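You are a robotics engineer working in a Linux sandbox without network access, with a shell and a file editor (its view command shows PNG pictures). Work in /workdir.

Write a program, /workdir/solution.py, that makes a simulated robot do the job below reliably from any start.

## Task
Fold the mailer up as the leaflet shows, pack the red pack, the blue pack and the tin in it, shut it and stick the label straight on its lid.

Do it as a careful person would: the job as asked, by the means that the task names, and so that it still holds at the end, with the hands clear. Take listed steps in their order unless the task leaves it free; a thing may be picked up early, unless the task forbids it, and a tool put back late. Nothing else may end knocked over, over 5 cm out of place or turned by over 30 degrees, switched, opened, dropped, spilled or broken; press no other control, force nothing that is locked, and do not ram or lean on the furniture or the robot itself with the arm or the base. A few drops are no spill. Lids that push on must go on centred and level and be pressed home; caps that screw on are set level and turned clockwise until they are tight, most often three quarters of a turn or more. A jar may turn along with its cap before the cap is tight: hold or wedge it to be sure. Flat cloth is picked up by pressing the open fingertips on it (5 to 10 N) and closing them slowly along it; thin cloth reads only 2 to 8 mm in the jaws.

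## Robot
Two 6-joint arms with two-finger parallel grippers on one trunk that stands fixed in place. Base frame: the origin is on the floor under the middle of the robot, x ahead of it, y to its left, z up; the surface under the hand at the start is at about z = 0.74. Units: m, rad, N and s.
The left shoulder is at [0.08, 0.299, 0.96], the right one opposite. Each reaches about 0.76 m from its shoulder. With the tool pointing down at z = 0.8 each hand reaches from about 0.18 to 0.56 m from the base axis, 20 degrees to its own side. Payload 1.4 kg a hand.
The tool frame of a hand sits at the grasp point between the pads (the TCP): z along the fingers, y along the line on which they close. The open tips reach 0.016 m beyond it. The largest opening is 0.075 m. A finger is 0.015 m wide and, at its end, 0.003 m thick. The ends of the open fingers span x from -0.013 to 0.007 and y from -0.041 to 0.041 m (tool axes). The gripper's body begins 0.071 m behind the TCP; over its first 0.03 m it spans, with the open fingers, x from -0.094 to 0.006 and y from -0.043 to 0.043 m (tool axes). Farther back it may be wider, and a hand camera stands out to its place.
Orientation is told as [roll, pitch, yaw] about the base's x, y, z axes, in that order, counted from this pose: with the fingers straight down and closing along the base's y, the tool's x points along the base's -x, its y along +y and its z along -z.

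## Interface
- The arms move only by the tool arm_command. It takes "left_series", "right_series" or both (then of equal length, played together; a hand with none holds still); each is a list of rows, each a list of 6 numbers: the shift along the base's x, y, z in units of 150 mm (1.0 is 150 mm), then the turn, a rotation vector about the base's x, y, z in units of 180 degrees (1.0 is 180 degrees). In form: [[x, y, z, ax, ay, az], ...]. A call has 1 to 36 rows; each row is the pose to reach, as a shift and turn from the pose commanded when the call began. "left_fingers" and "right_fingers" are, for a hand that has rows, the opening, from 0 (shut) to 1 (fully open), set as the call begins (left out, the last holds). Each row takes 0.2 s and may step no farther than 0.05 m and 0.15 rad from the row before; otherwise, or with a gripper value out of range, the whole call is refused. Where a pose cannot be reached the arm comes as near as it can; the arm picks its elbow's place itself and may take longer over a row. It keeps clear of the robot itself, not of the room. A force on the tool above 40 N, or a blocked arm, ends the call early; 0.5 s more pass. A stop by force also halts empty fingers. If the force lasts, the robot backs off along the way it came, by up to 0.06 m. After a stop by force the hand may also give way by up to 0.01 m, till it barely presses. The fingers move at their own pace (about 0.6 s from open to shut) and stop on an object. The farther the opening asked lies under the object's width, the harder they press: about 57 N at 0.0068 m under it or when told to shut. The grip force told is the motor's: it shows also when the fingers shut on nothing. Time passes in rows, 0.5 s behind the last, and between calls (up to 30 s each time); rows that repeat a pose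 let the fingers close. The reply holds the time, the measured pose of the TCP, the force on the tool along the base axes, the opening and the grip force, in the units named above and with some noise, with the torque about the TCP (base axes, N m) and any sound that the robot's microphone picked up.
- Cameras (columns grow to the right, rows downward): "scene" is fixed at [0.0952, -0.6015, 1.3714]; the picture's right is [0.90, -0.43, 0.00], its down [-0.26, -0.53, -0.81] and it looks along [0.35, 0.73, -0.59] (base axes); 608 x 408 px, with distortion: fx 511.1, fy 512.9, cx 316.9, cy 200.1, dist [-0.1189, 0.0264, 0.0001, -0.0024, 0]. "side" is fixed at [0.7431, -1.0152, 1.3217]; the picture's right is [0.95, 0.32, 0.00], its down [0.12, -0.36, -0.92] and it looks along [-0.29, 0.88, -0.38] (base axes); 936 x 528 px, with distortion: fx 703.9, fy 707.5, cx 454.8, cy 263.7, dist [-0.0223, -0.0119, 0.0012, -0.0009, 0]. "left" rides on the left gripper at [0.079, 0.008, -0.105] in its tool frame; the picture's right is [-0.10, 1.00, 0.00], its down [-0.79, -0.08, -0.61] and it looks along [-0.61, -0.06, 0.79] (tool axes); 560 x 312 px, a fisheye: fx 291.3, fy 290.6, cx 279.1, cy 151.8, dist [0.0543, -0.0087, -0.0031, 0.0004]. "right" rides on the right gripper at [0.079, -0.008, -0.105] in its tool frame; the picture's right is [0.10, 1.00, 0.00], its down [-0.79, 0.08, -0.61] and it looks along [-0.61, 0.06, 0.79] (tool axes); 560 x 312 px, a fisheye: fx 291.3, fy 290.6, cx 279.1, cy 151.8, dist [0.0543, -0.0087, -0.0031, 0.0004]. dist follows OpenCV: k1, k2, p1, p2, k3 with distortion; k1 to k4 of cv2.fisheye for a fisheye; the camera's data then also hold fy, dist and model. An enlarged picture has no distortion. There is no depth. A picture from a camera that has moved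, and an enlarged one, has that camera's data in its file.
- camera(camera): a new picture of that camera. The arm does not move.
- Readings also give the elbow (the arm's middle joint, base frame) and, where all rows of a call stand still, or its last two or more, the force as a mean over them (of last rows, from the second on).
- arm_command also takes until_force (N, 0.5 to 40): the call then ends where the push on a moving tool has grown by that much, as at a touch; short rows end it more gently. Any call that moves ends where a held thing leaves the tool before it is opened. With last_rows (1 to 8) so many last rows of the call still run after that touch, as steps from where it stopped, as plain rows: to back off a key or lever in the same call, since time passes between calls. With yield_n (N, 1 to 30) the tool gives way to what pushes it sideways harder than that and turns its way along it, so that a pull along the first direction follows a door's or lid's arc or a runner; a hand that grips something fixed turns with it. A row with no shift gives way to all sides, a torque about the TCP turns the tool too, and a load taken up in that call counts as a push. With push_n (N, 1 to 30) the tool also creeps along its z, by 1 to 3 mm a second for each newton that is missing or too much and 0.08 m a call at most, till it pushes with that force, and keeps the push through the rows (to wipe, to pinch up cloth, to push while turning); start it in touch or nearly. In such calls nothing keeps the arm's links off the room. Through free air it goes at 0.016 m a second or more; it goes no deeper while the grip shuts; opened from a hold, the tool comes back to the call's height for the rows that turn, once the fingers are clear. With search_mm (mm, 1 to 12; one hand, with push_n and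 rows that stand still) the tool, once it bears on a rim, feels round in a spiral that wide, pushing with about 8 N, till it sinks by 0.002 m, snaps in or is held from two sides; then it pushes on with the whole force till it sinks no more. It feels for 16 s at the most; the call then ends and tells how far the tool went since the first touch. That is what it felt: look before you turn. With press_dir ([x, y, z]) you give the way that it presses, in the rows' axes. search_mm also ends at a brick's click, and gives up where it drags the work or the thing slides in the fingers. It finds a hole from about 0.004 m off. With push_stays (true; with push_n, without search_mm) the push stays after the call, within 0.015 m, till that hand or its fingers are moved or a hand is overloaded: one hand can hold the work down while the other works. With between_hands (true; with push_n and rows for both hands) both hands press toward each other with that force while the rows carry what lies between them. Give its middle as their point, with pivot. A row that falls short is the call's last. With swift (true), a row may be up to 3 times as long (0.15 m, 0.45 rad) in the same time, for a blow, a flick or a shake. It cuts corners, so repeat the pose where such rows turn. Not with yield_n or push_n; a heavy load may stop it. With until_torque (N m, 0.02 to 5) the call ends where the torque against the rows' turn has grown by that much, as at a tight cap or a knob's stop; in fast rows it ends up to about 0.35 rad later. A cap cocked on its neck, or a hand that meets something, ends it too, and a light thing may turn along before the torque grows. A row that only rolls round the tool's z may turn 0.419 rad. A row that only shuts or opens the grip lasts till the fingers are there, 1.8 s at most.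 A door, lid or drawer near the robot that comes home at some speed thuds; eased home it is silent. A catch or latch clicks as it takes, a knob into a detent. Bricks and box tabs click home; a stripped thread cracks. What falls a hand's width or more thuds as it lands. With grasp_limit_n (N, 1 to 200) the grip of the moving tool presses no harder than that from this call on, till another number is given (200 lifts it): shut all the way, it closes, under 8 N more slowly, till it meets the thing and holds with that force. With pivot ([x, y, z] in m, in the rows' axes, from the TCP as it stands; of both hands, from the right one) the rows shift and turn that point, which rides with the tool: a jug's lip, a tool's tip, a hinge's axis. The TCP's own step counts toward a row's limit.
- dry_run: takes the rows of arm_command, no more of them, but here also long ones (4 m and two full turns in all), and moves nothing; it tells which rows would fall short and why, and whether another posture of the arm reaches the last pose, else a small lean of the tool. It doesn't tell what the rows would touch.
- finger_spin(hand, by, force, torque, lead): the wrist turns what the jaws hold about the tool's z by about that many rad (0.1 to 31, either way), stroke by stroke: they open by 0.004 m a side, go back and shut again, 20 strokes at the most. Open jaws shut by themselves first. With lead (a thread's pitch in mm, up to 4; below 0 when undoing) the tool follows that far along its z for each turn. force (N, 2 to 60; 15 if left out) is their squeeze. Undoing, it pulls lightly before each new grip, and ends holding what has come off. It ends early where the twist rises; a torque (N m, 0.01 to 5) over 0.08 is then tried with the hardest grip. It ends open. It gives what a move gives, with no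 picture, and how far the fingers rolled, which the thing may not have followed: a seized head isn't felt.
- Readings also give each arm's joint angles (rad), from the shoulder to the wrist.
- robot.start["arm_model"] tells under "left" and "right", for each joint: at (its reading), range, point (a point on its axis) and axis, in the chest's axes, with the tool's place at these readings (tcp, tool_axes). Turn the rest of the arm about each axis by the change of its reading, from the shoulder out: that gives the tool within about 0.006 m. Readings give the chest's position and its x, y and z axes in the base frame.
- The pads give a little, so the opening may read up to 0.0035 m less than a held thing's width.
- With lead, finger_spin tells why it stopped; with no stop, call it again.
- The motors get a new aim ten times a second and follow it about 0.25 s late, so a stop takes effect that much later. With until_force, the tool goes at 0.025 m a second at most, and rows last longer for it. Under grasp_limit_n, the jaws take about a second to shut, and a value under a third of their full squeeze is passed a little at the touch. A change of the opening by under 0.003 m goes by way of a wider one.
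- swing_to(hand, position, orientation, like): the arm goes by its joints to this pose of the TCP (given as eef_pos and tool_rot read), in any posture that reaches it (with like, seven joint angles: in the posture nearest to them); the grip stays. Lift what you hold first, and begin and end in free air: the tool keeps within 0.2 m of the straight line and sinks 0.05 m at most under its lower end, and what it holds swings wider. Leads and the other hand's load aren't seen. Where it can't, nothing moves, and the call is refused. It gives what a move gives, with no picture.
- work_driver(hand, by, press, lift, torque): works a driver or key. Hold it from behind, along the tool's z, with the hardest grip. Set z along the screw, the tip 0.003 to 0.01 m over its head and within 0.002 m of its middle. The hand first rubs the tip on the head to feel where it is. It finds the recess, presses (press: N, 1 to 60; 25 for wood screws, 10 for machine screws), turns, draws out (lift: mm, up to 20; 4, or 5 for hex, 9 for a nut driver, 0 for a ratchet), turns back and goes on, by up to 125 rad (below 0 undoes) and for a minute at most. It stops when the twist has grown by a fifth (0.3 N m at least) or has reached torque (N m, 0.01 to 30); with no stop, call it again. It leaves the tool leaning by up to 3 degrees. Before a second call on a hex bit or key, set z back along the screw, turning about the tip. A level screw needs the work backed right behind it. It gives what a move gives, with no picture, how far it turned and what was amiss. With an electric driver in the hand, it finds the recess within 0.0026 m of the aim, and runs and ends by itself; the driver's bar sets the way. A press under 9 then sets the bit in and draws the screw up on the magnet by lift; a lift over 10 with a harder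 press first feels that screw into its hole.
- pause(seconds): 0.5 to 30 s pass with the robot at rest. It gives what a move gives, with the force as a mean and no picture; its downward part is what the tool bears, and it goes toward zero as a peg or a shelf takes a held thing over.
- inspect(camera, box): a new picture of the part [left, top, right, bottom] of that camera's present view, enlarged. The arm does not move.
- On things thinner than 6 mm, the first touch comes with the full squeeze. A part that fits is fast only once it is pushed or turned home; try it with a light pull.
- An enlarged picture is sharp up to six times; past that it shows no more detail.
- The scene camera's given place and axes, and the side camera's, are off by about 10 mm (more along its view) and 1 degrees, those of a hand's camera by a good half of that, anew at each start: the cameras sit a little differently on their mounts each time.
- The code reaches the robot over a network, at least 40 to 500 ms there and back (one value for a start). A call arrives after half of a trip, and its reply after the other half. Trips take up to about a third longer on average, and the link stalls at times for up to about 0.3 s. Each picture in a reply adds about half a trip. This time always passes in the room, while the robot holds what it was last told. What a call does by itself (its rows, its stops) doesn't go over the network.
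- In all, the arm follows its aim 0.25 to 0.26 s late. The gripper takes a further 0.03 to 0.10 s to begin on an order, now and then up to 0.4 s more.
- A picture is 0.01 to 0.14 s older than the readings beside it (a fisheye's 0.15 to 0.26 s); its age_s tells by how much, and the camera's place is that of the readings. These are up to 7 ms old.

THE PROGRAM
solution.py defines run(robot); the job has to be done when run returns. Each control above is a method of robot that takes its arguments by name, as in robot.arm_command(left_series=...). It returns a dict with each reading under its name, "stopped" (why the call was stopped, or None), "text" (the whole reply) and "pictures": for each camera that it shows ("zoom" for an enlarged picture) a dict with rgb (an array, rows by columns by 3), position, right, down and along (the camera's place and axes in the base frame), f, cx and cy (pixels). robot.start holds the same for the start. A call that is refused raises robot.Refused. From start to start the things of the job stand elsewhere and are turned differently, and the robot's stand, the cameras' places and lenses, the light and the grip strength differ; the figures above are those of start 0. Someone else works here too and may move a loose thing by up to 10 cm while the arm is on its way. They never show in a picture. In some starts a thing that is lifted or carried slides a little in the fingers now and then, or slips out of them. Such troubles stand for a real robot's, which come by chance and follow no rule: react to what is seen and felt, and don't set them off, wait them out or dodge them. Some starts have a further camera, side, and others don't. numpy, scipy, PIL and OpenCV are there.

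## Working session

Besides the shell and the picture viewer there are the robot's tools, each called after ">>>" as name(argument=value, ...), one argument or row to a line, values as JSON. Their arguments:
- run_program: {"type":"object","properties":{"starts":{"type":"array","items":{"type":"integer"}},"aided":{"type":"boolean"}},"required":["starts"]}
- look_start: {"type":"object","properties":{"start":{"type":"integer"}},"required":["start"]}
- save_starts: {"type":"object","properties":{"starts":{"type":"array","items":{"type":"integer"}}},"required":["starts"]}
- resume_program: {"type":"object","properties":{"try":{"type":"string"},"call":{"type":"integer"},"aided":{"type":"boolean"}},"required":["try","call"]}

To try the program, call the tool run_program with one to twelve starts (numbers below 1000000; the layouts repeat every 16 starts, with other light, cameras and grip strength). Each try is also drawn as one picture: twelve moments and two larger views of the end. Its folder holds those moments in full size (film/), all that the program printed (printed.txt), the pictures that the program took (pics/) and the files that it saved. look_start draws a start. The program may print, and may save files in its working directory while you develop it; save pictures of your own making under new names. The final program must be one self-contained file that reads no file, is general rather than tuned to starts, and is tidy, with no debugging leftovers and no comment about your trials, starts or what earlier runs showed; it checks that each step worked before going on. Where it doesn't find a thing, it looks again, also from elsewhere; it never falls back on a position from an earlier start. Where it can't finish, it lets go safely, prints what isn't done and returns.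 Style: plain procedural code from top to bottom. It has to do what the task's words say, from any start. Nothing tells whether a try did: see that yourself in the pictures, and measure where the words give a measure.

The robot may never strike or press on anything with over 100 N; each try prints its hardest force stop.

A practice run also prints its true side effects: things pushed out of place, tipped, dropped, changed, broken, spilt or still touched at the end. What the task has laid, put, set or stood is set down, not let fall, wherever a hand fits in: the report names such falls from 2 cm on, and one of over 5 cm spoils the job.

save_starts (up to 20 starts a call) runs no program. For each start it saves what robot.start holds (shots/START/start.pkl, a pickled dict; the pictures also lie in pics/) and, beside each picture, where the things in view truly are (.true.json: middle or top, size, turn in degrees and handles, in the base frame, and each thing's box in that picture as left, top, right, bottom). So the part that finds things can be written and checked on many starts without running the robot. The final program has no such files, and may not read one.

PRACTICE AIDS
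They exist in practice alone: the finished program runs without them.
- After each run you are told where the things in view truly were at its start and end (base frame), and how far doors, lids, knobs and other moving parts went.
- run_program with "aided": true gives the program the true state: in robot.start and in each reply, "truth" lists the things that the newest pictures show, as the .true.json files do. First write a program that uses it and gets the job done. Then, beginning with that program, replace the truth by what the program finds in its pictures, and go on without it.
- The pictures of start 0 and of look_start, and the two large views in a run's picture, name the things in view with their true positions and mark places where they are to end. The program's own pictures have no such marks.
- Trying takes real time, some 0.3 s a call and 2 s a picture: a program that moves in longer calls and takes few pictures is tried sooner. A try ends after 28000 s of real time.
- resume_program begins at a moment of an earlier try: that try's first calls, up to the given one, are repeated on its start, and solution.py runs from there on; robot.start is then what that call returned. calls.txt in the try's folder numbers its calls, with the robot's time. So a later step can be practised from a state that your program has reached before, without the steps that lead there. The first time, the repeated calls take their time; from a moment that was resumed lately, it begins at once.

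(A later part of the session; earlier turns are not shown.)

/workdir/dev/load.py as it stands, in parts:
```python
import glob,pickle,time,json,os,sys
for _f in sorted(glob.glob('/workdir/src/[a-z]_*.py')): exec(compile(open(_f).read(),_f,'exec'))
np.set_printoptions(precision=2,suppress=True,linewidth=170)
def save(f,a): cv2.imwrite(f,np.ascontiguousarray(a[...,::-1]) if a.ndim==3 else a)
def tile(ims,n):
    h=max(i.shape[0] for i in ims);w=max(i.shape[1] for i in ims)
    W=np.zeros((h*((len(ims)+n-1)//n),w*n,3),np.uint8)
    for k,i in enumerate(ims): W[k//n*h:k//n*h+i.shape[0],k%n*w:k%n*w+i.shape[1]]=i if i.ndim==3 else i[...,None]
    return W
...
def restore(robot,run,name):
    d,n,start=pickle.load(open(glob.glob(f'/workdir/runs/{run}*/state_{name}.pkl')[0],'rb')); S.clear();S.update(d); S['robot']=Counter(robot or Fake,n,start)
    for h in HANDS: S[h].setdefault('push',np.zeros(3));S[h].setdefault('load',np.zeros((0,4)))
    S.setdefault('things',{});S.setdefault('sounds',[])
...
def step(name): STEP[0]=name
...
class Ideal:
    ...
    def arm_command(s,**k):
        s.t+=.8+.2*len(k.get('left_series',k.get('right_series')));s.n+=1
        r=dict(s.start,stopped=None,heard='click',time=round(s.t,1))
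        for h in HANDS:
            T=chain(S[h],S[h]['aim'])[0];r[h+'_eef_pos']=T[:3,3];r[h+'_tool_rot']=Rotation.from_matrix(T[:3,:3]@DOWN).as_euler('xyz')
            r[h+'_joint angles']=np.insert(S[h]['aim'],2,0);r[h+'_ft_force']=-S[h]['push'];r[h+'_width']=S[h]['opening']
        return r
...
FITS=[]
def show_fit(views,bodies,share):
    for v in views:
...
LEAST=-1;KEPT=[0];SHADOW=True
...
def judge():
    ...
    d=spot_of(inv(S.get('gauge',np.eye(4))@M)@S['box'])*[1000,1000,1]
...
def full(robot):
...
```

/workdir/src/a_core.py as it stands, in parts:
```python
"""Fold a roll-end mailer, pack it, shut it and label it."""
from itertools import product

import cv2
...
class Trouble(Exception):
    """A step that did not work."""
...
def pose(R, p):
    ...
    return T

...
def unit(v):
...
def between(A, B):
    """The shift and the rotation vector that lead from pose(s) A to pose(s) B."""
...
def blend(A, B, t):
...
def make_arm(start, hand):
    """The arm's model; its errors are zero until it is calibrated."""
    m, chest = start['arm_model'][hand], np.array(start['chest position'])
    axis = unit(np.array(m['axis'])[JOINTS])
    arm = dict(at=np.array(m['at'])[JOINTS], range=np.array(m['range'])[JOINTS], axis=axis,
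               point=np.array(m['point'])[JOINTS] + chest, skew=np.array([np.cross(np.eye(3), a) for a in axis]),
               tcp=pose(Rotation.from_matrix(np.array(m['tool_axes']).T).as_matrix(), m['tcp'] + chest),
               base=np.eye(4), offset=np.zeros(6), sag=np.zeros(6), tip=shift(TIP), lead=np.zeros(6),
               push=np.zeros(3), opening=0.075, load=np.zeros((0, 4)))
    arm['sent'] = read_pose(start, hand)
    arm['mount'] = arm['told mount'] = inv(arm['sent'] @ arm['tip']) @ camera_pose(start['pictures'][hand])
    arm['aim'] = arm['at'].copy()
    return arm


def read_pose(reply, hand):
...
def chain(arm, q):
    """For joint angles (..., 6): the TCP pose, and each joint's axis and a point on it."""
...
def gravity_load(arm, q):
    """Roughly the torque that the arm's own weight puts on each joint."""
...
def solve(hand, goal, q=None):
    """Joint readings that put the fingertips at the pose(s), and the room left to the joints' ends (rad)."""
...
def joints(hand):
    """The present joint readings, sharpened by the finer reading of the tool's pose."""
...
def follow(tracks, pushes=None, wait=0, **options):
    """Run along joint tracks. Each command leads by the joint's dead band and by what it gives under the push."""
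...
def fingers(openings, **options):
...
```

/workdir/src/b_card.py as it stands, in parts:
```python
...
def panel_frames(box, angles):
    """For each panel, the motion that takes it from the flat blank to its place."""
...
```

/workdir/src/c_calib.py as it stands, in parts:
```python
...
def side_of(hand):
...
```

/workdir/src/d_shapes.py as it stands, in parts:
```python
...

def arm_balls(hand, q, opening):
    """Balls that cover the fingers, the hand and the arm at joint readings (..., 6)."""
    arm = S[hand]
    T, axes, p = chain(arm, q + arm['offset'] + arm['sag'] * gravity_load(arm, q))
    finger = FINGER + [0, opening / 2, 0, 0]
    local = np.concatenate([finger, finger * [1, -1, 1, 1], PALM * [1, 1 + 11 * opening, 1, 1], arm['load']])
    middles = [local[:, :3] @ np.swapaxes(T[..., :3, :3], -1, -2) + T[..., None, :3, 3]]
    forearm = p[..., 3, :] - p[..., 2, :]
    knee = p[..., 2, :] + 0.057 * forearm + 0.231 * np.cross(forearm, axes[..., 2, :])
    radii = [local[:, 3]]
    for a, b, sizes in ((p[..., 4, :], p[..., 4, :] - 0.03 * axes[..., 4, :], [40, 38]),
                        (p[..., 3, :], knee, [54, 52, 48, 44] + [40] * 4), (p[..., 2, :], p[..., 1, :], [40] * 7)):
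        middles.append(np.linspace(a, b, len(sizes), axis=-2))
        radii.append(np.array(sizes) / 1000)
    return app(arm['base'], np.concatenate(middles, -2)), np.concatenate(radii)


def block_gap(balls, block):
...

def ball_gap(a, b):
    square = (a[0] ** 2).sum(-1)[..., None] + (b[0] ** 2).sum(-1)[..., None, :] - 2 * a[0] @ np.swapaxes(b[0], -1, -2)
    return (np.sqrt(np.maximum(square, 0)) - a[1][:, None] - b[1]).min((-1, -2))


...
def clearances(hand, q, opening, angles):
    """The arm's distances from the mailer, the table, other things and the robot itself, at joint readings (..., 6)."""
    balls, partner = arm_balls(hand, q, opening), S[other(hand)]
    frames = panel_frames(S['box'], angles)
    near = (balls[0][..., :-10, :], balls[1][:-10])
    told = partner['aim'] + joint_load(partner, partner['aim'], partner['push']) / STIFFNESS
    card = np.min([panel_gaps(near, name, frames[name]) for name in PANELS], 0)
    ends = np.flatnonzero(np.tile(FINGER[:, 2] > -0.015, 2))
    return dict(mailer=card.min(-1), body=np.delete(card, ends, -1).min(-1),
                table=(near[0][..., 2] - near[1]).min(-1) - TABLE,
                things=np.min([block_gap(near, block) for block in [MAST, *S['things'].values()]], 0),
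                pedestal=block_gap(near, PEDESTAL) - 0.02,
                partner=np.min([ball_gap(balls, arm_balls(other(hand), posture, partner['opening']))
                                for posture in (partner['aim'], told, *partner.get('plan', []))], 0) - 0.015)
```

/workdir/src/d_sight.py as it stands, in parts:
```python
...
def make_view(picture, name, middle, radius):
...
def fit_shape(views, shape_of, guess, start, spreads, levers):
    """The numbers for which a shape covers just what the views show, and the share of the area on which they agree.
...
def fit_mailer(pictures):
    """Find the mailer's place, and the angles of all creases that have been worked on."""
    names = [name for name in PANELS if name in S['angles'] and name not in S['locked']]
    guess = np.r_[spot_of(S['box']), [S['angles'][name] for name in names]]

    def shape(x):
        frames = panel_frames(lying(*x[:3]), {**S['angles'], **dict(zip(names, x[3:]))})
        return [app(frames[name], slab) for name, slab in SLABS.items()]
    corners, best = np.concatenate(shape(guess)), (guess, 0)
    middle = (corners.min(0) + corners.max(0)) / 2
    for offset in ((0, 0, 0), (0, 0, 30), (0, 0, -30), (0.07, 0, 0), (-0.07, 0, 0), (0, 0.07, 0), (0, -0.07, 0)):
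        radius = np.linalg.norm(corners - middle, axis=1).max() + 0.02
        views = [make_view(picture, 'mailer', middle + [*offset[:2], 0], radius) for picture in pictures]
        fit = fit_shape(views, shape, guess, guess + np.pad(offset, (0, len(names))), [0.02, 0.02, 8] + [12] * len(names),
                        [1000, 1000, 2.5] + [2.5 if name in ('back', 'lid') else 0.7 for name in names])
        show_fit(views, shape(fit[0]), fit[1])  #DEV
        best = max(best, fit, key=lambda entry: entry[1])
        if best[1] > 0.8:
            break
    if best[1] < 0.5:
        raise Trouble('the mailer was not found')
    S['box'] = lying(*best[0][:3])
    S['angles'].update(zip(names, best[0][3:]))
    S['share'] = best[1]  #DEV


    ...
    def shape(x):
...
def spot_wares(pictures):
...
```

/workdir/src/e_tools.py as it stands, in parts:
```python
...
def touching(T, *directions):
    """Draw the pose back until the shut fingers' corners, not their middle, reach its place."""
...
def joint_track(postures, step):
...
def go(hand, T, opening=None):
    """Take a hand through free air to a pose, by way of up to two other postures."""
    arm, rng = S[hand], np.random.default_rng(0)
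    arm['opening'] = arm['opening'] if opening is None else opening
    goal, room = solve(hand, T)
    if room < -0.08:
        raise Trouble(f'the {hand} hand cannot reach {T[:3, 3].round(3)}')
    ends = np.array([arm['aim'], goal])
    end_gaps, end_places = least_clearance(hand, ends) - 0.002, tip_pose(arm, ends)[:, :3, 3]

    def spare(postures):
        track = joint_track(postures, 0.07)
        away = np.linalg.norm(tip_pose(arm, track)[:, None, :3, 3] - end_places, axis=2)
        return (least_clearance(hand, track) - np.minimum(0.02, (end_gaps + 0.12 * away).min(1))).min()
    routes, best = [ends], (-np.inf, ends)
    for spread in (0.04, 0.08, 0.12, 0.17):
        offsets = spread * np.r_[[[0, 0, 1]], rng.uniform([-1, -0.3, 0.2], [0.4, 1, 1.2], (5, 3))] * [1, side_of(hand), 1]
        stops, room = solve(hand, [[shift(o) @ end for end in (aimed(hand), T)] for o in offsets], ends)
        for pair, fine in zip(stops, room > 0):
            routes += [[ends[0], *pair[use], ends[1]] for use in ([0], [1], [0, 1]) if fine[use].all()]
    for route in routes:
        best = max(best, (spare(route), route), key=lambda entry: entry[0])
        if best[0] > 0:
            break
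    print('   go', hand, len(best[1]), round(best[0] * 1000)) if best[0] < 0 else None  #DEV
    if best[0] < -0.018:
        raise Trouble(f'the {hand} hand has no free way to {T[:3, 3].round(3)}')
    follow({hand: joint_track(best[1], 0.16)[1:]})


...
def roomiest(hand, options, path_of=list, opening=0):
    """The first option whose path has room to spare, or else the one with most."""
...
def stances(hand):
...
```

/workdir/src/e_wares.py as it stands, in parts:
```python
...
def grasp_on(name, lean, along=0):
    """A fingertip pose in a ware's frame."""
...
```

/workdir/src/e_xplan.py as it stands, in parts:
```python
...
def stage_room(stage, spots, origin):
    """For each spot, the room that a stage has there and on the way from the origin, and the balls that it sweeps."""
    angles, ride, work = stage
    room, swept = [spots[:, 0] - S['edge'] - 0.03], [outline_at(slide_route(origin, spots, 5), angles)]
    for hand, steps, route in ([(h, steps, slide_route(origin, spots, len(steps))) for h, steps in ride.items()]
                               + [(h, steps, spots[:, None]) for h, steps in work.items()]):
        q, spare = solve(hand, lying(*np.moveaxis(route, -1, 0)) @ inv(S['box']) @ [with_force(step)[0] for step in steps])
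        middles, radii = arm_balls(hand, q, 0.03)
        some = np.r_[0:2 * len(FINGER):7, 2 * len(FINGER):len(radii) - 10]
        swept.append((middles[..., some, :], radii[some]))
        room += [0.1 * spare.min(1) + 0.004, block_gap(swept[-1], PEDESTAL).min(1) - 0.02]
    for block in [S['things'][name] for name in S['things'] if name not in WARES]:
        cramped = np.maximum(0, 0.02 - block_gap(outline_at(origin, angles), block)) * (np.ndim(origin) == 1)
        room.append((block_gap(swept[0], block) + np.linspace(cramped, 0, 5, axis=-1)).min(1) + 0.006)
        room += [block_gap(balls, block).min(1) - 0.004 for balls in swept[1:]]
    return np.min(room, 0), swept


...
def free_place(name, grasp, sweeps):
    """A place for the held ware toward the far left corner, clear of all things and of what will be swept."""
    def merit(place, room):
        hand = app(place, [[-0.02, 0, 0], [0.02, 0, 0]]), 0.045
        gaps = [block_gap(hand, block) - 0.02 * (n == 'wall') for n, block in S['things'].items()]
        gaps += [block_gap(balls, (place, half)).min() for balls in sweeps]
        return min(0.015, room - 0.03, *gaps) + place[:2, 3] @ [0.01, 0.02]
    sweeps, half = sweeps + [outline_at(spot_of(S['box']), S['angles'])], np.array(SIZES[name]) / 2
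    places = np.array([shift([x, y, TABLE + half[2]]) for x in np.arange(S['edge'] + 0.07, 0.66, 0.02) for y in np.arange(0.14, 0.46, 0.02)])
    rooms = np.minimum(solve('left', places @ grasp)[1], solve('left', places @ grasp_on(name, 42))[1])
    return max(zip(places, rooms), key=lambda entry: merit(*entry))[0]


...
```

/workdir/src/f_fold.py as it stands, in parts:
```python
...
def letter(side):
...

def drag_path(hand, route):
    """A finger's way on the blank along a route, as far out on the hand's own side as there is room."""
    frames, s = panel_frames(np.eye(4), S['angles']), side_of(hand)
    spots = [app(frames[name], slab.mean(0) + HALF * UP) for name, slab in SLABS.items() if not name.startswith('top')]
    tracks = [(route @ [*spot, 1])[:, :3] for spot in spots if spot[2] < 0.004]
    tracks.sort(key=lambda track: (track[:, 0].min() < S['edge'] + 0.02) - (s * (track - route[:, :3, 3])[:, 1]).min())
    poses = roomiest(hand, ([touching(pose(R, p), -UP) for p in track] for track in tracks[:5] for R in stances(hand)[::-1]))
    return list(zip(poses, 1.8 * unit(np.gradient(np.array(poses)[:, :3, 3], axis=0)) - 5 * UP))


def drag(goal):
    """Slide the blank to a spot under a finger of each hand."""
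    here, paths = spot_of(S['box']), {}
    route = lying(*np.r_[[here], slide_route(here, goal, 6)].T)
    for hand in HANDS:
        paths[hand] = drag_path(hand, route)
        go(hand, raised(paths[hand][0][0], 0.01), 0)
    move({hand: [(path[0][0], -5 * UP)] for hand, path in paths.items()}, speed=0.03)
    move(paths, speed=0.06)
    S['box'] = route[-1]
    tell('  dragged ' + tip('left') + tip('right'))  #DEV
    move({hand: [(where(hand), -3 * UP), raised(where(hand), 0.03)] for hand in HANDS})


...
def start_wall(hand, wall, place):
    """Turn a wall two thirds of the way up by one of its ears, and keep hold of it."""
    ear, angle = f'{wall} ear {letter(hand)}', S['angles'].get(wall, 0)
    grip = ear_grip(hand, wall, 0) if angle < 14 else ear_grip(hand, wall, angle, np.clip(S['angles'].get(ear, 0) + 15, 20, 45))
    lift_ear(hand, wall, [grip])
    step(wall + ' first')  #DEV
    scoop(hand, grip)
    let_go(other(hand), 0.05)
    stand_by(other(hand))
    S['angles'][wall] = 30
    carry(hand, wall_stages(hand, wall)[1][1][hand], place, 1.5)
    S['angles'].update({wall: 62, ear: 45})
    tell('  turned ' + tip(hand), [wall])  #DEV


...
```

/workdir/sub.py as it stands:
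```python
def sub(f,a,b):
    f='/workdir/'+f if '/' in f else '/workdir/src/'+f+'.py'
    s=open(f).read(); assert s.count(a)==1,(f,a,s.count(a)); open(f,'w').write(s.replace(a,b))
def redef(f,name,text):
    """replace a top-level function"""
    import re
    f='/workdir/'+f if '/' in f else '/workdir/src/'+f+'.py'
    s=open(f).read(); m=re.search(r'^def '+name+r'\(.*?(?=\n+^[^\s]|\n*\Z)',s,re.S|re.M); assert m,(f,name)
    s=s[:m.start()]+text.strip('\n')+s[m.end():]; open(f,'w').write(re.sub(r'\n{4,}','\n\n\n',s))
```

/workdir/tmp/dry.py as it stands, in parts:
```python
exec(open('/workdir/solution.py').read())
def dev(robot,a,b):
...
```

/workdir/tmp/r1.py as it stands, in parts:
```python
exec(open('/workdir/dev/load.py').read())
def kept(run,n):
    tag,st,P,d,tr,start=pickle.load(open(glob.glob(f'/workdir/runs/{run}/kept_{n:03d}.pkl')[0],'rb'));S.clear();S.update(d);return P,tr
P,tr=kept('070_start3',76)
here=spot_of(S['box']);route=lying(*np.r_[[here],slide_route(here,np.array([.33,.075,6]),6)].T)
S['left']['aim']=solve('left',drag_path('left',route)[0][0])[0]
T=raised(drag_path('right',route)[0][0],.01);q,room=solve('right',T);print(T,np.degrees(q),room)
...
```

```bash
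cd /workdir; cp -r src bak/src_0515; python3 - <<'E'
from sub import *
sub('a_core','from itertools import product\n','import re\nfrom itertools import product\n')
sub('a_core',"opening=0.075, load=np.zeros((0, 4)))","opening=0.075, load=np.zeros((0, 4)), adrift=False)")
redef('a_core','play','''
def anchor(hand, T):
    """Command a TCP pose outright; rows count from the last command, which is unknown after a call that ends early."""
    S['reply'] = S['robot'].swing_to(hand=hand, position=T[:3, 3].tolist(), like=S['reply'][hand + '_joint angles'],
                                     orientation=Rotation.from_matrix(T[:3, :3] @ DOWN).as_euler('xyz').tolist())
    S[hand].update(sent=T, adrift=False)


def give_up(hands, reason):
    for h in hands:
        S[h].update(sent=read_pose(S['reply'], h), adrift=True, aim=joints(h), lead=np.zeros(6), push=np.zeros(3))
    raise Trouble(reason)


def play_rows(rows, options):
    """One call. A hand whose last rows are just out of reach stays at the last one that is not."""
    call, series = dict(options), {h: [S[h]['sent'], *rows[h]] for h in rows}
    for h in rows:
        call[h + '_series'] = (between(S[h]['sent'], rows[h]) / ([0.15] * 3 + [np.pi] * 3)).tolist()
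        call[h + '_fingers'] = float(np.clip(S[h]['opening'] / 0.075, 0, 1))
    reply = S['reply'] = S['robot'].arm_command(**call)
    S['sounds'].append(reply.get('heard') or '')
    for h, poses in series.items():
        S[h]['sent'] = poses[-1]
    for h, poses in series.items():
        notes = ' '.join(reply[key].split('(')[0] for key in reply if key.startswith(h + ' hand out of reach'))
        reached = poses[max(set(range(len(poses))) - set(map(int, re.findall(r'\\d+', notes))))]
        if np.linalg.norm(between(reached, poses[-1]) / ([0.03] * 3 + [0.25] * 3)) > 1:
            give_up([h], f'the {h} hand fell short of {poses[-1][:3, 3].round(3)}')
        if reached is not poses[-1] and not reply['stopped']:
            try:
                anchor(h, reached)
            except S['robot'].Refused:
                S[h]['adrift'] = True
    return reply['stopped']


def play(poses, **options):
    """Play TCP poses, in rows that are short enough. A stop by force is Trouble; what slips is left to the caller."""
    series = {h: [S[h]['sent'], *poses[h]] for h in poses}
    rows, count = {h: [] for h in series}, 0
    for i in range(len(next(iter(poses.values())))):
        steps = np.array([between(T[i], T[i + 1]) for T in series.values()])
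        parts = 1 + int((np.linalg.norm(steps.reshape(-1, 2, 3), axis=2) / [0.049, 0.148]).max())
        count += parts
        for h, T in series.items():
            rows[h] += [blend(T[i], T[i + 1], (k + 1) / parts) for k in range(parts)]
    for first in range(0, count, 36):
        part = {h: np.array(rows[h][first:first + 36]) for h in rows}
        stopped = play_rows(part, options)
        if stopped and 'left the tool' not in stopped:
            give_up(HANDS, stopped)
        if stopped:
            rest = {h: rows.get(h, [S[h]['sent']] * count) for h in HANDS}
            for h in HANDS:
                S[h].update(sent=read_pose(S['reply'], h), adrift=True)
            first += np.max([np.linalg.norm(between(S[h]['sent'], part[h])[:, :3], axis=1) for h in rows], 0).argmin()
            return play({h: rest[h][first:] for h in HANDS}, **options)
''')
sub('e_tools',"""    arm, rng = S[hand], np.random.default_rng(0)
    arm['opening'] = arm['opening'] if opening is None else opening
""","""    arm, rng = S[hand], np.random.default_rng(0)
    if arm['adrift']:
        anchor(hand, arm['sent'])
    arm['opening'] = arm['opening'] if opening is None else opening
""")
sub('e_tools',"""    follow({hand: joint_track(best[1], 0.16)[1:]})
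""","""    track = joint_track(best[1], 0.16)[1:]
    if pedestal_gap(hand, track, S['reply'][hand + '_width']).min() < 0:
        fingers({hand: arm['opening']})
    follow({hand: track})
""")
sub('d_shapes','''def arm_balls(hand, q, opening):
    """Balls that cover the fingers, the hand and the arm at joint readings (..., 6)."""
    arm = S[hand]
    T, axes, p = chain(arm, q + arm['offset'] + arm['sag'] * gravity_load(arm, q))
''','''def arm_balls(hand, q, opening, truly=True):
    """Balls that cover the fingers, the hand and the arm at joint readings (..., 6), truly or as the robot reckons."""
    arm = S[hand]
    T, axes, p = chain(arm, q + arm['offset'] + arm['sag'] * gravity_load(arm, q) if truly else q)
''')
sub('d_shapes',"return app(arm['base'], np.concatenate(middles, -2))","return app(arm['base'] if truly else np.eye(4), np.concatenate(middles, -2))")
sub('d_shapes','''def ball_gap(a, b):''','''def pedestal_gap(hand, q, opening):
    """How much nearer to its pedestal the robot would let the hand come."""
    middles, radii = arm_balls(hand, q, opening, False)
    return block_gap((middles[..., 2 * len(FINGER):-12, :], radii[2 * len(FINGER):-12]), PEDESTAL) - 0.016


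def ball_gap(a, b):''')
sub('d_shapes',"pedestal=block_gap(near, PEDESTAL) - 0.02,","pedestal=np.minimum(pedestal_gap(hand, q, opening), block_gap(near, PEDESTAL) - 0.005),")
sub('e_xplan',"block_gap(swept[-1], PEDESTAL).min(1) - 0.02]","pedestal_gap(hand, q, 0.03).min(1)]")
sub('e_tools',"< LEAST","< 0.001")
redef('f_fold','drag_path','''
def drag_path(hand, route):
    """A finger's way on the blank along a route, as far out on the hand's own side as there is room."""
    frames, s = panel_frames(np.eye(4), S['angles']), side_of(hand)
    spots = [app(frames[name], np.array([u, side_of(side) * v, 1.5]) / 1000) for side in HANDS
             for name, u, v in (('floor', -20, 50), ('front', -80, 60), ('back', 85, 70), ('lid', 170, 70), ('lid', 215, 40),
                                ('outer ' + letter(side), 0, 125), ('inner ' + letter(side), 0, 182))]
    tracks = [(route @ [*spot, 1])[:, :3] for spot in spots if spot[2] < 0.004]
    tracks.sort(key=lambda track: (track[:, 0].min() < S['edge'] + 0.02) - (s * (track - route[:, :3, 3])[:, 1]).min())
    poses = roomiest(hand, ([touching(pose(R, p), -UP) for p in track] for track in tracks[:5] for R in stances(hand)[::-1]))
    return list(zip(poses, 2.5 * unit(np.gradient(np.array(poses)[:, :3, 3], axis=0)) - 6 * UP))
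''')
sub('f_fold',"[(path[0][0], -5 * UP)]","[(path[0][0], -6 * UP)]")
sub('d_sight',"""    corners, best = np.concatenate(shape(guess)), (guess, 0)
    middle = (corners.min(0) + corners.max(0)) / 2
    for offset in ((0, 0, 0), (0, 0, 30), (0, 0, -30), (0.07, 0, 0), (-0.07, 0, 0), (0, 0.07, 0), (0, -0.07, 0)):
        radius = np.linalg.norm(corners - middle, axis=1).max() + 0.02
        views = [make_view(picture, 'mailer', middle + [*offset[:2], 0], radius) for picture in pictures]
        fit = fit_shape(views, shape, guess, guess + np.pad(offset, (0, len(names))), [0.02, 0.02, 8] + [12] * len(names),
                        [1000, 1000, 2.5] + [2.5 if name in ('back', 'lid') else 0.7 for name in names])
        show_fit(views, shape(fit[0]), fit[1])  #DEV
        best = max(best, fit, key=lambda entry: entry[1])
        if best[1] > 0.8:
            break
""","""
    def fit_from(start, rounds):
        corners = np.concatenate(shape(start))
        middle = (corners.min(0) + corners.max(0)) / 2
        views = [make_view(p, 'mailer', middle, np.linalg.norm(corners - middle, axis=1).max() + 0.02) for p in pictures]
        x, share = fit_shape(views, shape, guess, start, [0.02, 0.02, 8] + [12] * len(names),
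                             [1000, 1000, 2.5] + [2.5 if name in ('back', 'lid') else 0.7 for name in names])
        show_fit(views, shape(x), share)  #DEV
        far = np.linalg.norm((x - start)[:3] / [0.02, 0.02, 6]) > 1
        return fit_from(np.r_[x[:3], guess[3:]], rounds - 1) if far and rounds else (x, share)
    best = (guess, 0)
    for offset in ((0, 0, 0), (0, 0, 30), (0, 0, -30), (0.07, 0, 0), (-0.07, 0, 0), (0, 0.07, 0), (0, -0.07, 0)):
        best = max(best, fit_from(guess + np.pad(offset, (0, len(names))), 3), key=lambda entry: entry[1])
        if best[1] > 0.8:
            break
""")
s=open('dev/load.py').read()
s=s.replace("S[h].setdefault('push',np.zeros(3));","S[h].setdefault('push',np.zeros(3));S[h].setdefault('adrift',False);")
s+='''
def kept(run,n):
    tag,st,P,d,tr,start=pickle.load(open(glob.glob(f'/workdir/runs/{run}*/kept_{n:03d}.pkl')[0],'rb'));S.clear();S.update(d);S['robot']=Ideal(start or {});S['robot'].truth=tr;S['robot'].n=n;step(st);return P
'''
open('dev/load.py','w').write(s)
E
cat > tmp/r2.py <<'E'
exec(open('/workdir/dev/load.py').read())
run=sys.argv[1]
for n in map(int,sys.argv[2:]):
    P=kept(run,n);t=time.time();spot_wares(P);fit_mailer(P);judge();print(round(time.time()-t,1))
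save('tmp/a.jpg',tile(FITS[-9:],3))
E
python3 tmp/r2.py 070_start8 74 85 96 117 170 205; grep -h "left the tool" runs/*/printed.txt | cut -c1-250 | tail -3
```

```text
OBS 74 round err [-1.2  0.4 -0.1] 0.97 
0.9
OBS 85 round err [-0.4 -1.2 -0.7] 0.97 
0.7
OBS 96 round err [ 1.1 -1.5 -0.4] 0.97 
1.0
OBS 117 round err [ 1.3  0.5 -0.4] 0.97 
0.9
OBS 170 back carry err [ 2.   0.9 -0.1] 0.97 backEL=-1/nan back=82/81 backER=-2/-2
0.4
OBS 205 front second err [ 1.  -0.2 -0.1] 0.98 backEL=-2/-2 back=79/78 backER=-3/-2 frontEL=22/23 front=28/26 frontER=-2/nan
0.6
   [call 199] {'stopped': 'stopped in row 5 (right hand): the held thing left the tool; the commanded pose is now the measured one', 'stopped in row 5 (right hand)': 'the held thing left the tool; the commanded pose is now the measured one'}
   [call 200] {'stopped': 'stopped in row 2 (right hand): the held thing left the tool; the commanded pose is now the measured one', 'stopped in row 2 (right hand)': 'the held thing left the tool; the commanded pose is now the measured one'}
   [call 203] {'stopped': 'stopped in row 5 (right hand): the held thing left the tool; the commanded pose is now the measured one', 'stopped in row 5 (right hand)': 'the held thing left the tool; the commanded pose is now the measured one'}
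```

```bash
cd /workdir; python3 - <<'E'
from sub import *
sub('f_fold',"np.clip(S['angles'].get(ear, 0) + 15, 20, 45)","min(S['angles'].get(ear, 0) + 13, 45)")
E
cat > build <<'E'
#!/usr/bin/env python3
import glob,re
s='\n\n'.join(open(f).read().strip('\n')+'\n' for f in sorted(glob.glob('/workdir/src/[a-z]_*.py')))
s=''.join(l for l in s.splitlines(True) if '#DEV' not in l)
open('/workdir/solution.py','w').write(re.sub(r'\n{4,}','\n\n\n',s));compile(s,'solution.py','exec');print(len(s.splitlines()),'lines')
E
chmod +x build; cat > devsol <<'E'
#!/bin/bash
printf "LIMIT=${1:-2400}\nexec(open('/workdir/dev/load.py').read())\nMAXT=${2:-2}\ndef run(robot): full(robot)\n" > /workdir/solution.py
E
chmod +x devsol; ./devsol; (timeout 300 python3 tmp/f3.py 3 > tmp/o1.txt 2>&1 & timeout 300 python3 tmp/f3.py 0 > tmp/o2.txt 2>&1; wait); tail -12 tmp/o1.txt | cut -c1-250; tail -4 tmp/o2.txt | cut -c1-250
```

```text
   plan back plan left 10 [31 12  6] [31 12  0] [33 12  6] [39 10 -6]
   pinch back first 0
Trouble: the left hand missed the card
   at back first call 78 l at [ 85.  111.2  18.7] aim [ 85. 111.  19.] F [0. 0. 0.] r at [-19.2 -74.1   5.2] aim [-20. -75.   4.] F [ 0.  0. 17.]
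OBS back first [307.98 122.7    5.86] 0.99 {'back ear L': 14}
   round left 12 [30.8  12.27  5.86] [31.  12.5  6. ]
   plan back plan left 7 [31 12  6] [31 12  0] [33 12  6] [39 10 -6]
   pinch back first 0
Trouble: the left hand missed the card
   at back first call 100 l at [ 85.  111.2  18.7] aim [ 85. 111.  19.] F [0. 0. 0.] r at [-19.2 -74.1   5.2] aim [-20. -75.   4.] F [ 0.  0. 17.]
  tight: 
sim 226.3 cpu 82.92951369285583
Trouble: the left hand missed the card
   at back first call 118 l at [ 85.  111.2  18.7] aim [ 85. 111.  19.] F [0. 0. 0.] r at [-19.1 -73.8   5.3] aim [-20. -75.   4.] F [ 0.  0. 17.]
  tight: aside l/pedestal=-60 back first l/red pack=4
sim 266.5 cpu 83.49383449554443
```

```bash
cd /workdir; sed -i "s/r\[h+'_width'\]=S\[h\]\['opening'\]/r[h+'_width']=max(.002,S[h]['opening'])/" dev/load.py; head -24 tmp/o2.txt | cut -c1-200; ./off 0 3 10 6
```

```text
239 203 256 238 238 197 319 180 261 157 238 172 170 192 201 229    arms rms 0.49
edge 0.19500000000000003 foot 0.615
   round left 13 [ 35.04  -1.48 -11.47] [33.  12.5  6. ]
   aside blue pack [0.29 0.4 ]
   aside red pack [0.43 0.4 ]
OBS round [329.76 124.82   5.95] 0.99 {}
   plan back plan left 9 [33 12  6] [33 12  0] [33 12  6] [39 10 -6]
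   pinch back first 0
Trouble: the left hand missed the card
   at back first call 60 l at [ 85.  111.2  18.7] aim [ 85. 111.  19.] F [0. 0. 0.] r at [-19.1 -73.8   5.3] aim [-20. -75.   4.] F [ 0.  0. 17.]
OBS back first [329.47 124.63   5.89] 0.99 {'back ear L': 15}
   round left 33 [32.95 12.46  5.89] [32.95 12.46  5.89]
   plan back plan left 9 [33 12  6] [31 12  0] [33 12  6] [39 10 -6]
   pinch back first 0
Trouble: the left hand missed the card
   at back first call 74 l at [ 85.  111.2  18.7] aim [ 85. 111.  19.] F [0. 0. 0.] r at [-19.1 -73.8   5.3] aim [-20. -75.   4.] F [ 0.  0. 17.]
OBS back first [329.2  124.35   5.85] 0.99 {'back ear L': 14}
   round left 31 [32.92 12.44  5.85] [32.92 12.44  5.85]
   plan back plan left 5 [33 12  6] [31 12  0] [33 12  6] [ 35   5 -24]
   pinch back first 0
Trouble: the left hand missed the card
   at back first call 88 l at [ 85.  111.2  18.7] aim [ 85. 111.  19.] F [0. 0. 0.] r at [-19.1 -73.8   5.3] aim [-20. -75.   4.] F [ 0.  0. 17.]
OBS back first [328.94 124.1    5.8 ] 0.99 {'back ear L': 13}
   round left 32 [32.89 12.41  5.8 ] [32.89 12.41  5.8 ]

L 0; round L 27 [35.1 -1.5 -11.4] [35. 10. .]; aside blue pack [0.28 .4 ]; aside red pack [0.44 .4 ]; back L 18 [35 10 0] [35 10 -6] [37 12 0] [39 10 -6]; front L 19 [39 10 -6] [39 10 12] [39 10 12] [39 10 12]; side L 19 [39 10 12] [39 10 0]; side R 19 [39 10 0] [39 7 0]; side roll R 20 [39 7 0] [39 7 0]; roomiest pack L -56; aside blue pack [0.44 .4 ]; go L 3 0; wing R 20 [39 7 0] [39 7 0]; roomiest wing R -2; wing L 8 [39 7 0] [41 0 12]; go R 3 -3; roomiest label R -2; tight: aside l/pedestal=-59 label r/feeder=-4 stick r/room=0; sim 714 cpu 57;
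L 10; round L 44 [35.6 7. 7.6] [35.6 7. 7.6]; back L 15 [36 7 8] [35 7 6] [35 7 6] [39 7 -6]; front L 18 [39 7 -6] [39 5 6] [39 5 -6] [39 5 -6]; side L 19 [39 5 -6] [39 10 -6]; side R 19 [39 10 -6] [39 7 -12]; side roll R 20 [39 7 -12] [39 7 -12]; wing R 20 [39 7 -12] [39 7 -12]; roomiest wing R -2; wing L 7 [39 7 -12] [41 0 12]; go R 3 -3; roomiest label R -2; tight: back first l/blue pack=4 pack l/pedestal=3 label r/feeder=-4 stick r/room=0; sim 653 cpu 51;
L 3; round L 25 [28.4 4.8 -17. ] [31. 5. 6.]; back L 13 [31 5 6] [31 5 0] [33 10 6] [39 10 -6]; front L 18 [39 10 -6] [39 10 12] [39 10 6] [39 10 6]; side L 17 [39 10 6] [39 12 -6]; side R 18 [39 12 -6] [39 7 6]; side roll R 20 [39 7 6] [39 7 6]; go L 4 -9; roomiest pack L -3; roomiest aside L -4; go L 3 -3; aside blue pack [0.56 .4 ]; wing R 20 [39 7 6] [39 7 6]; roomiest wing R -13; wing L 10 [39 7 6] [41 2 6]; roomiest label R -13; tight: aside l/room=0 tuck l/pedestal=3 label r/pedestal=-5 label r/room=2 label r/feeder=-9; sim 689 cpu 59;
L 6; round L 28 [29.4 4.1 34.6] [31. 5. 6.]; back L 17 [31 5 6] [33 5 6] [39 7 0] [39 7 -6]; front L 17 [39 7 -6] [41 7 12] [41 10 0] [41 10 6]; side L 17 [41 10 6] [39 12 -6]; side R 19 [39 12 -6] [39 7 0]; side roll R 20 [39 7 0] [39 7 0]; roomiest pack L -12; aside blue pack [0.38 .4 ]; wing R 20 [39 7 0] [39 7 0]; roomiest wing R -4; wing L 10 [39 7 0] [41 2 6]; roomiest label R -4; tight: tuck l/pedestal=3 label r/pedestal=-13 label r/feeder=-8; sim 679 cpu 56;
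```

```bash
cd /workdir; python3 - <<'E'
from sub import *
sub('e_xplan',"""    rooms = np.minimum(solve('left', places @ grasp)[1], solve('left', places @ grasp_on(name, 42))[1])
""","""    q, rooms = solve('left', [places @ grasp, places @ grasp_on(name, 42)])
    rooms = np.minimum(rooms - 0.03, pedestal_gap('left', q, 0.07)).min(0)
""")
sub('e_xplan',"min(0.015, room - 0.03, *gaps)","min(0.015, room, *gaps)")
E
```

```text
(no output)
```

>>> run_program(
  starts=[10,0],
  aided=true,
)

```text
start 10: the program ran to its end; ended at 816 s after 378 calls; force stops 0; side effects: none; picture: runs/072_start10/film.png
truly, at the start (base frame, m): mailer middle [0.356, 0.07, 0.741], turned -82.0 degrees; red pack middle [0.371, 0.382, 0.751], turned -5.0 degrees; mailer inside top [0.36, 0.07, 0.743], turned -82.0 degrees; blue pack middle [0.496, 0.364, 0.751], turned 75.0 degrees; tin middle [0.607, 0.333, 0.75], turned 4.0 degrees; label middle [0.583, -0.236, 0.815], turned -94.0 degrees; mailer right front ear middle [0.288, -0.058, 0.741], turned to -0.0 degrees (shut 90.0, open 0.0); mailer left inner wall middle [0.331, 0.257, 0.741], turned to 0.0 degrees (shut 90.0, open 0.0); mailer left wall top middle [0.335, 0.226, 0.741], turned to 0.0 degrees (shut 90.0, open 0.0); mailer front wall middle [0.271, 0.059, 0.741], turned to 0.0 degrees (shut 90.0, open 0.0); mailer left outer wall middle [0.339, 0.194, 0.741], turned to -0.0 degrees (shut 90.0, open 0.0); mailer right outer wall middle [0.372, -0.054, 0.741], turned to -0.0 degrees (shut 90.0, open 0.0); mailer left front ear middle [0.257, 0.175, 0.741], turned to -0.0 degrees (shut 90.0, open 0.0); mailer right wall top middle [0.376, -0.086, 0.741], turned to 0.0 degrees (shut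 90.0, open 0.0); mailer right inner wall middle [0.381, -0.118, 0.741], turned to 0.0 degrees (shut 90.0, open 0.0); mailer left back ear middle [0.424, 0.197, 0.741], turned to 0.0 degrees (shut 90.0, open 0.0)
truly, at the end (base frame, m): mailer middle [0.434, 0.007, 0.741], turned -95.0 degrees; red pack middle [0.43, -0.052, 0.754], turned -7.0 degrees; mailer inside top [0.438, 0.007, 0.743], turned -95.0 degrees; blue pack middle [0.45, 0.066, 0.754], turned -9.0 degrees; tin middle [0.447, 0.008, 0.753], turned 1.0 degrees; label middle [0.583, -0.236, 0.815], turned -94.0 degrees; mailer right lid wing middle [0.428, -0.076, 0.823], turned to 93.4 degrees (shut 90.0, open 0.0); mailer left lid wing middle [0.441, 0.091, 0.823], turned to 91.1 degrees (shut 90.0, open 0.0); mailer tuck flap middle [0.385, 0.011, 0.875], turned to 47.3 degrees (shut 90.0, open 0.0); mailer right wall top middle [0.426, -0.085, 0.8], turned to 81.1 degrees (shut 90.0, open 0.0); mailer left wall top middle [0.441, 0.099, 0.8], turned to 81.2 degrees (shut 90.0, open 0.0); mailer left front ear middle [0.41, 0.102, 0.769], turned to 89.5 degrees (shut 90.0, open 0.0); mailer right back ear middle [0.457, -0.088, 0.769], turned to 89.5 degrees (shut 90.0, open 0.0); mailer right outer wall middle [0.426, -0.089, 0.771], turned to 89.6 degrees (shut 90.0, open 0.0); mailer right inner wall middle [0.427, -0.082, 0.772], turned to 98.1 degrees (shut 90.0, open 0.0); mailer left outer wall middle [0.442, 0.103, 0.771], turned to 89.6 degrees (shut 90.0, open 0.0)
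truly, parts that move: mailer right front ear turns from 90 (shut) to 0 (open) degrees: -0 at the start, -13.9 to 162.2 on the way, 89.5 at the end; mailer left inner wall turns from 90 (shut) to 0 (open) degrees: 0 at the start, 0 to 100.8 on the way, 98.1 at the end; mailer left wall top turns from 90 (shut) to 0 (open) degrees: 0 at the start, -1.1 to 98.7 on the way, 81.2 at the end; mailer front wall turns from 90 (shut) to 0 (open) degrees: 0 at the start, 0 to 141.8 on the way, 90.4 at the end; mailer left outer wall turns from 90 (shut) to 0 (open) degrees: -0 at the start, -3.9 to 89.7 on the way, 89.6 at the end; mailer right outer wall turns from 90 (shut) to 0 (open) degrees: -0 at the start, -0 to 90.4 on the way, 89.6 at the end; mailer left front ear turns from 90 (shut) to 0 (open) degrees: -0 at the start, -12.7 to 162.2 on the way, 89.5 at the end; mailer right wall top turns from 90 (shut) to 0 (open) degrees: 0 at the start, 0 to 94.6 on the way, 81.1 at the end
                                                                                                                                                                                                                                                                                                                                                                                                                                                                                                                                                                                                                                                                                                                                                                                                                                                                                                                                                                                                                                                                                                                                                                                                                                                                                                                                                                                                                                                          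                                                                                                                                                                                                                                                                                                                                                                                                                                                                                                                                                                                                                                                                                                                                                                                                                                                                                                                                                                                                                                                                                                                                        .

start 0: the program ran to its end; ended at 680 s after 384 calls; force stops 0; side effects: mailer right inner is still touched; picture: runs/072_start0/film.png
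truly, at the start (base frame, m): mailer middle [0.351, -0.015, 0.741], turned -101.0 degrees; red pack middle [0.387, 0.348, 0.751], turned -72.0 degrees; mailer inside top [0.355, -0.016, 0.743], turned -101.0 degrees; blue pack middle [0.585, 0.233, 0.751], turned -167.0 degrees; tin middle [0.557, 0.364, 0.75], turned -134.0 degrees; label middle [0.494, -0.261, 0.815], turned -104.0 degrees; mailer right outer wall middle [0.327, -0.138, 0.741], turned to -0.0 degrees (shut 90.0, open 0.0); mailer right wall top middle [0.32, -0.17, 0.741], turned to 0.0 degrees (shut 90.0, open 0.0); mailer right front ear middle [0.246, -0.114, 0.741], turned to -0.0 degrees (shut 90.0, open 0.0); mailer right back ear middle [0.411, -0.147, 0.741], turned to 0.0 degrees (shut 90.0, open 0.0); mailer front wall middle [0.268, 0.001, 0.741], turned to 0.0 degrees (shut 90.0, open 0.0); mailer right inner wall middle [0.314, -0.201, 0.741], turned to 0.0 degrees (shut 90.0, open 0.0); mailer left inner wall middle [0.389, 0.17, 0.741], turned to 0.0 degrees (shut 90.0, open 0.0); mailer back wall middle [0.435, -0.032, 0.741], turned to -0.0 degrees (shut 90.0, open 0.0); mailer left wall top middle [0.383, 0.139, 0.741], turned to 0.0 degrees (shut 90.0, open 0.0); mailer left outer wall middle [0.376, 0.107, 0.741], turned to -0.0 degrees (shut 90.0, open 0.0)
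truly, at the end (base frame, m): mailer middle [0.355, 0.161, 0.741], turned -89.0 degrees; red pack middle [0.447, 0.4, 0.751], turned -179.0 degrees; mailer inside top [0.359, 0.161, 0.743], turned -89.0 degrees; blue pack middle [0.556, 0.264, 0.751], turned 179.0 degrees; tin middle [0.557, 0.364, 0.75], turned -134.0 degrees; label middle [0.494, -0.261, 0.815], turned -104.0 degrees; mailer right front ear middle [0.32, 0.067, 0.773], turned to 89.4 degrees (shut 90.0, open 0.0); mailer right inner wall middle [0.358, 0.051, 0.799], turned to 60.9 degrees (shut 90.0, open 0.0); mailer front wall middle [0.293, 0.159, 0.77], turned to 79.5 degrees (shut 90.0, open 0.0); mailer right outer wall middle [0.358, 0.044, 0.762], turned to 43.9 degrees (shut 90.0, open 0.0); mailer right back ear middle [0.399, 0.063, 0.775], turned to 75.6 degrees (shut 90.0, open 0.0); mailer right wall top middle [0.358, 0.024, 0.785], turned to 53.8 degrees (shut 90.0, open 0.0); mailer back wall middle [0.42, 0.163, 0.769], turned to 72.1 degrees (shut 90.0, open 0.0); mailer right lid wing middle [0.449, 0.057, 0.85], turned to 1.4 degrees (shut 90.0, open 0.0); mailer lid middle [0.446, 0.163, 0.849], turned to -0.2 degrees (shut 90.0, open 0.0); mailer left lid wing middle [0.444, 0.269, 0.85], turned to -1.5 degrees (shut 90.0, open 0.0)
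truly, parts that move: mailer right outer wall turns from 90 (shut) to 0 (open) degrees: -0 at the start, -0 to 90.5 on the way, 43.9 at the end; mailer right wall top turns from 90 (shut) to 0 (open) degrees: 0 at the start, -0.3 to 99 on the way, 53.8 at the end; mailer right front ear turns from 90 (shut) to 0 (open) degrees: -0 at the start, -11.9 to 161 on the way, 89.4 at the end; mailer right back ear turns from 90 (shut) to 0 (open) degrees: 0 at the start, -12.8 to 153.1 on the way, 75.6 at the end; mailer front wall turns from 90 (shut) to 0 (open) degrees: 0 at the start, 0 to 139.3 on the way, 79.5 at the end; mailer right inner wall turns from 90 (shut) to 0 (open) degrees: 0 at the start, 0 to 111 on the way, 60.9 at the end; mailer left inner wall turns from 90 (shut) to 0 (open) degrees: 0 at the start, 0 to 3.3 on the way, 1.1 at the end; mailer back wall turns from 90 (shut) to 0 (open) degrees: -0 at the start, -1 to 143.4 on the way, 72.1 at the end
                                                                                                                                                                                                                                                                                                                                                                                                                                                                                                                                                                                                                                                                                                                                                                                                                                                                                                                                                                                                                                                                                                                                                                                                                                                                                                                                                                                                                                                                       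                                                                                                                                                                                                                                                                                                                                                                                                                                                                                                                                                                                                                                                                                                                                                                                                                                                                                                                                                                                                                                                                                                                           .
```

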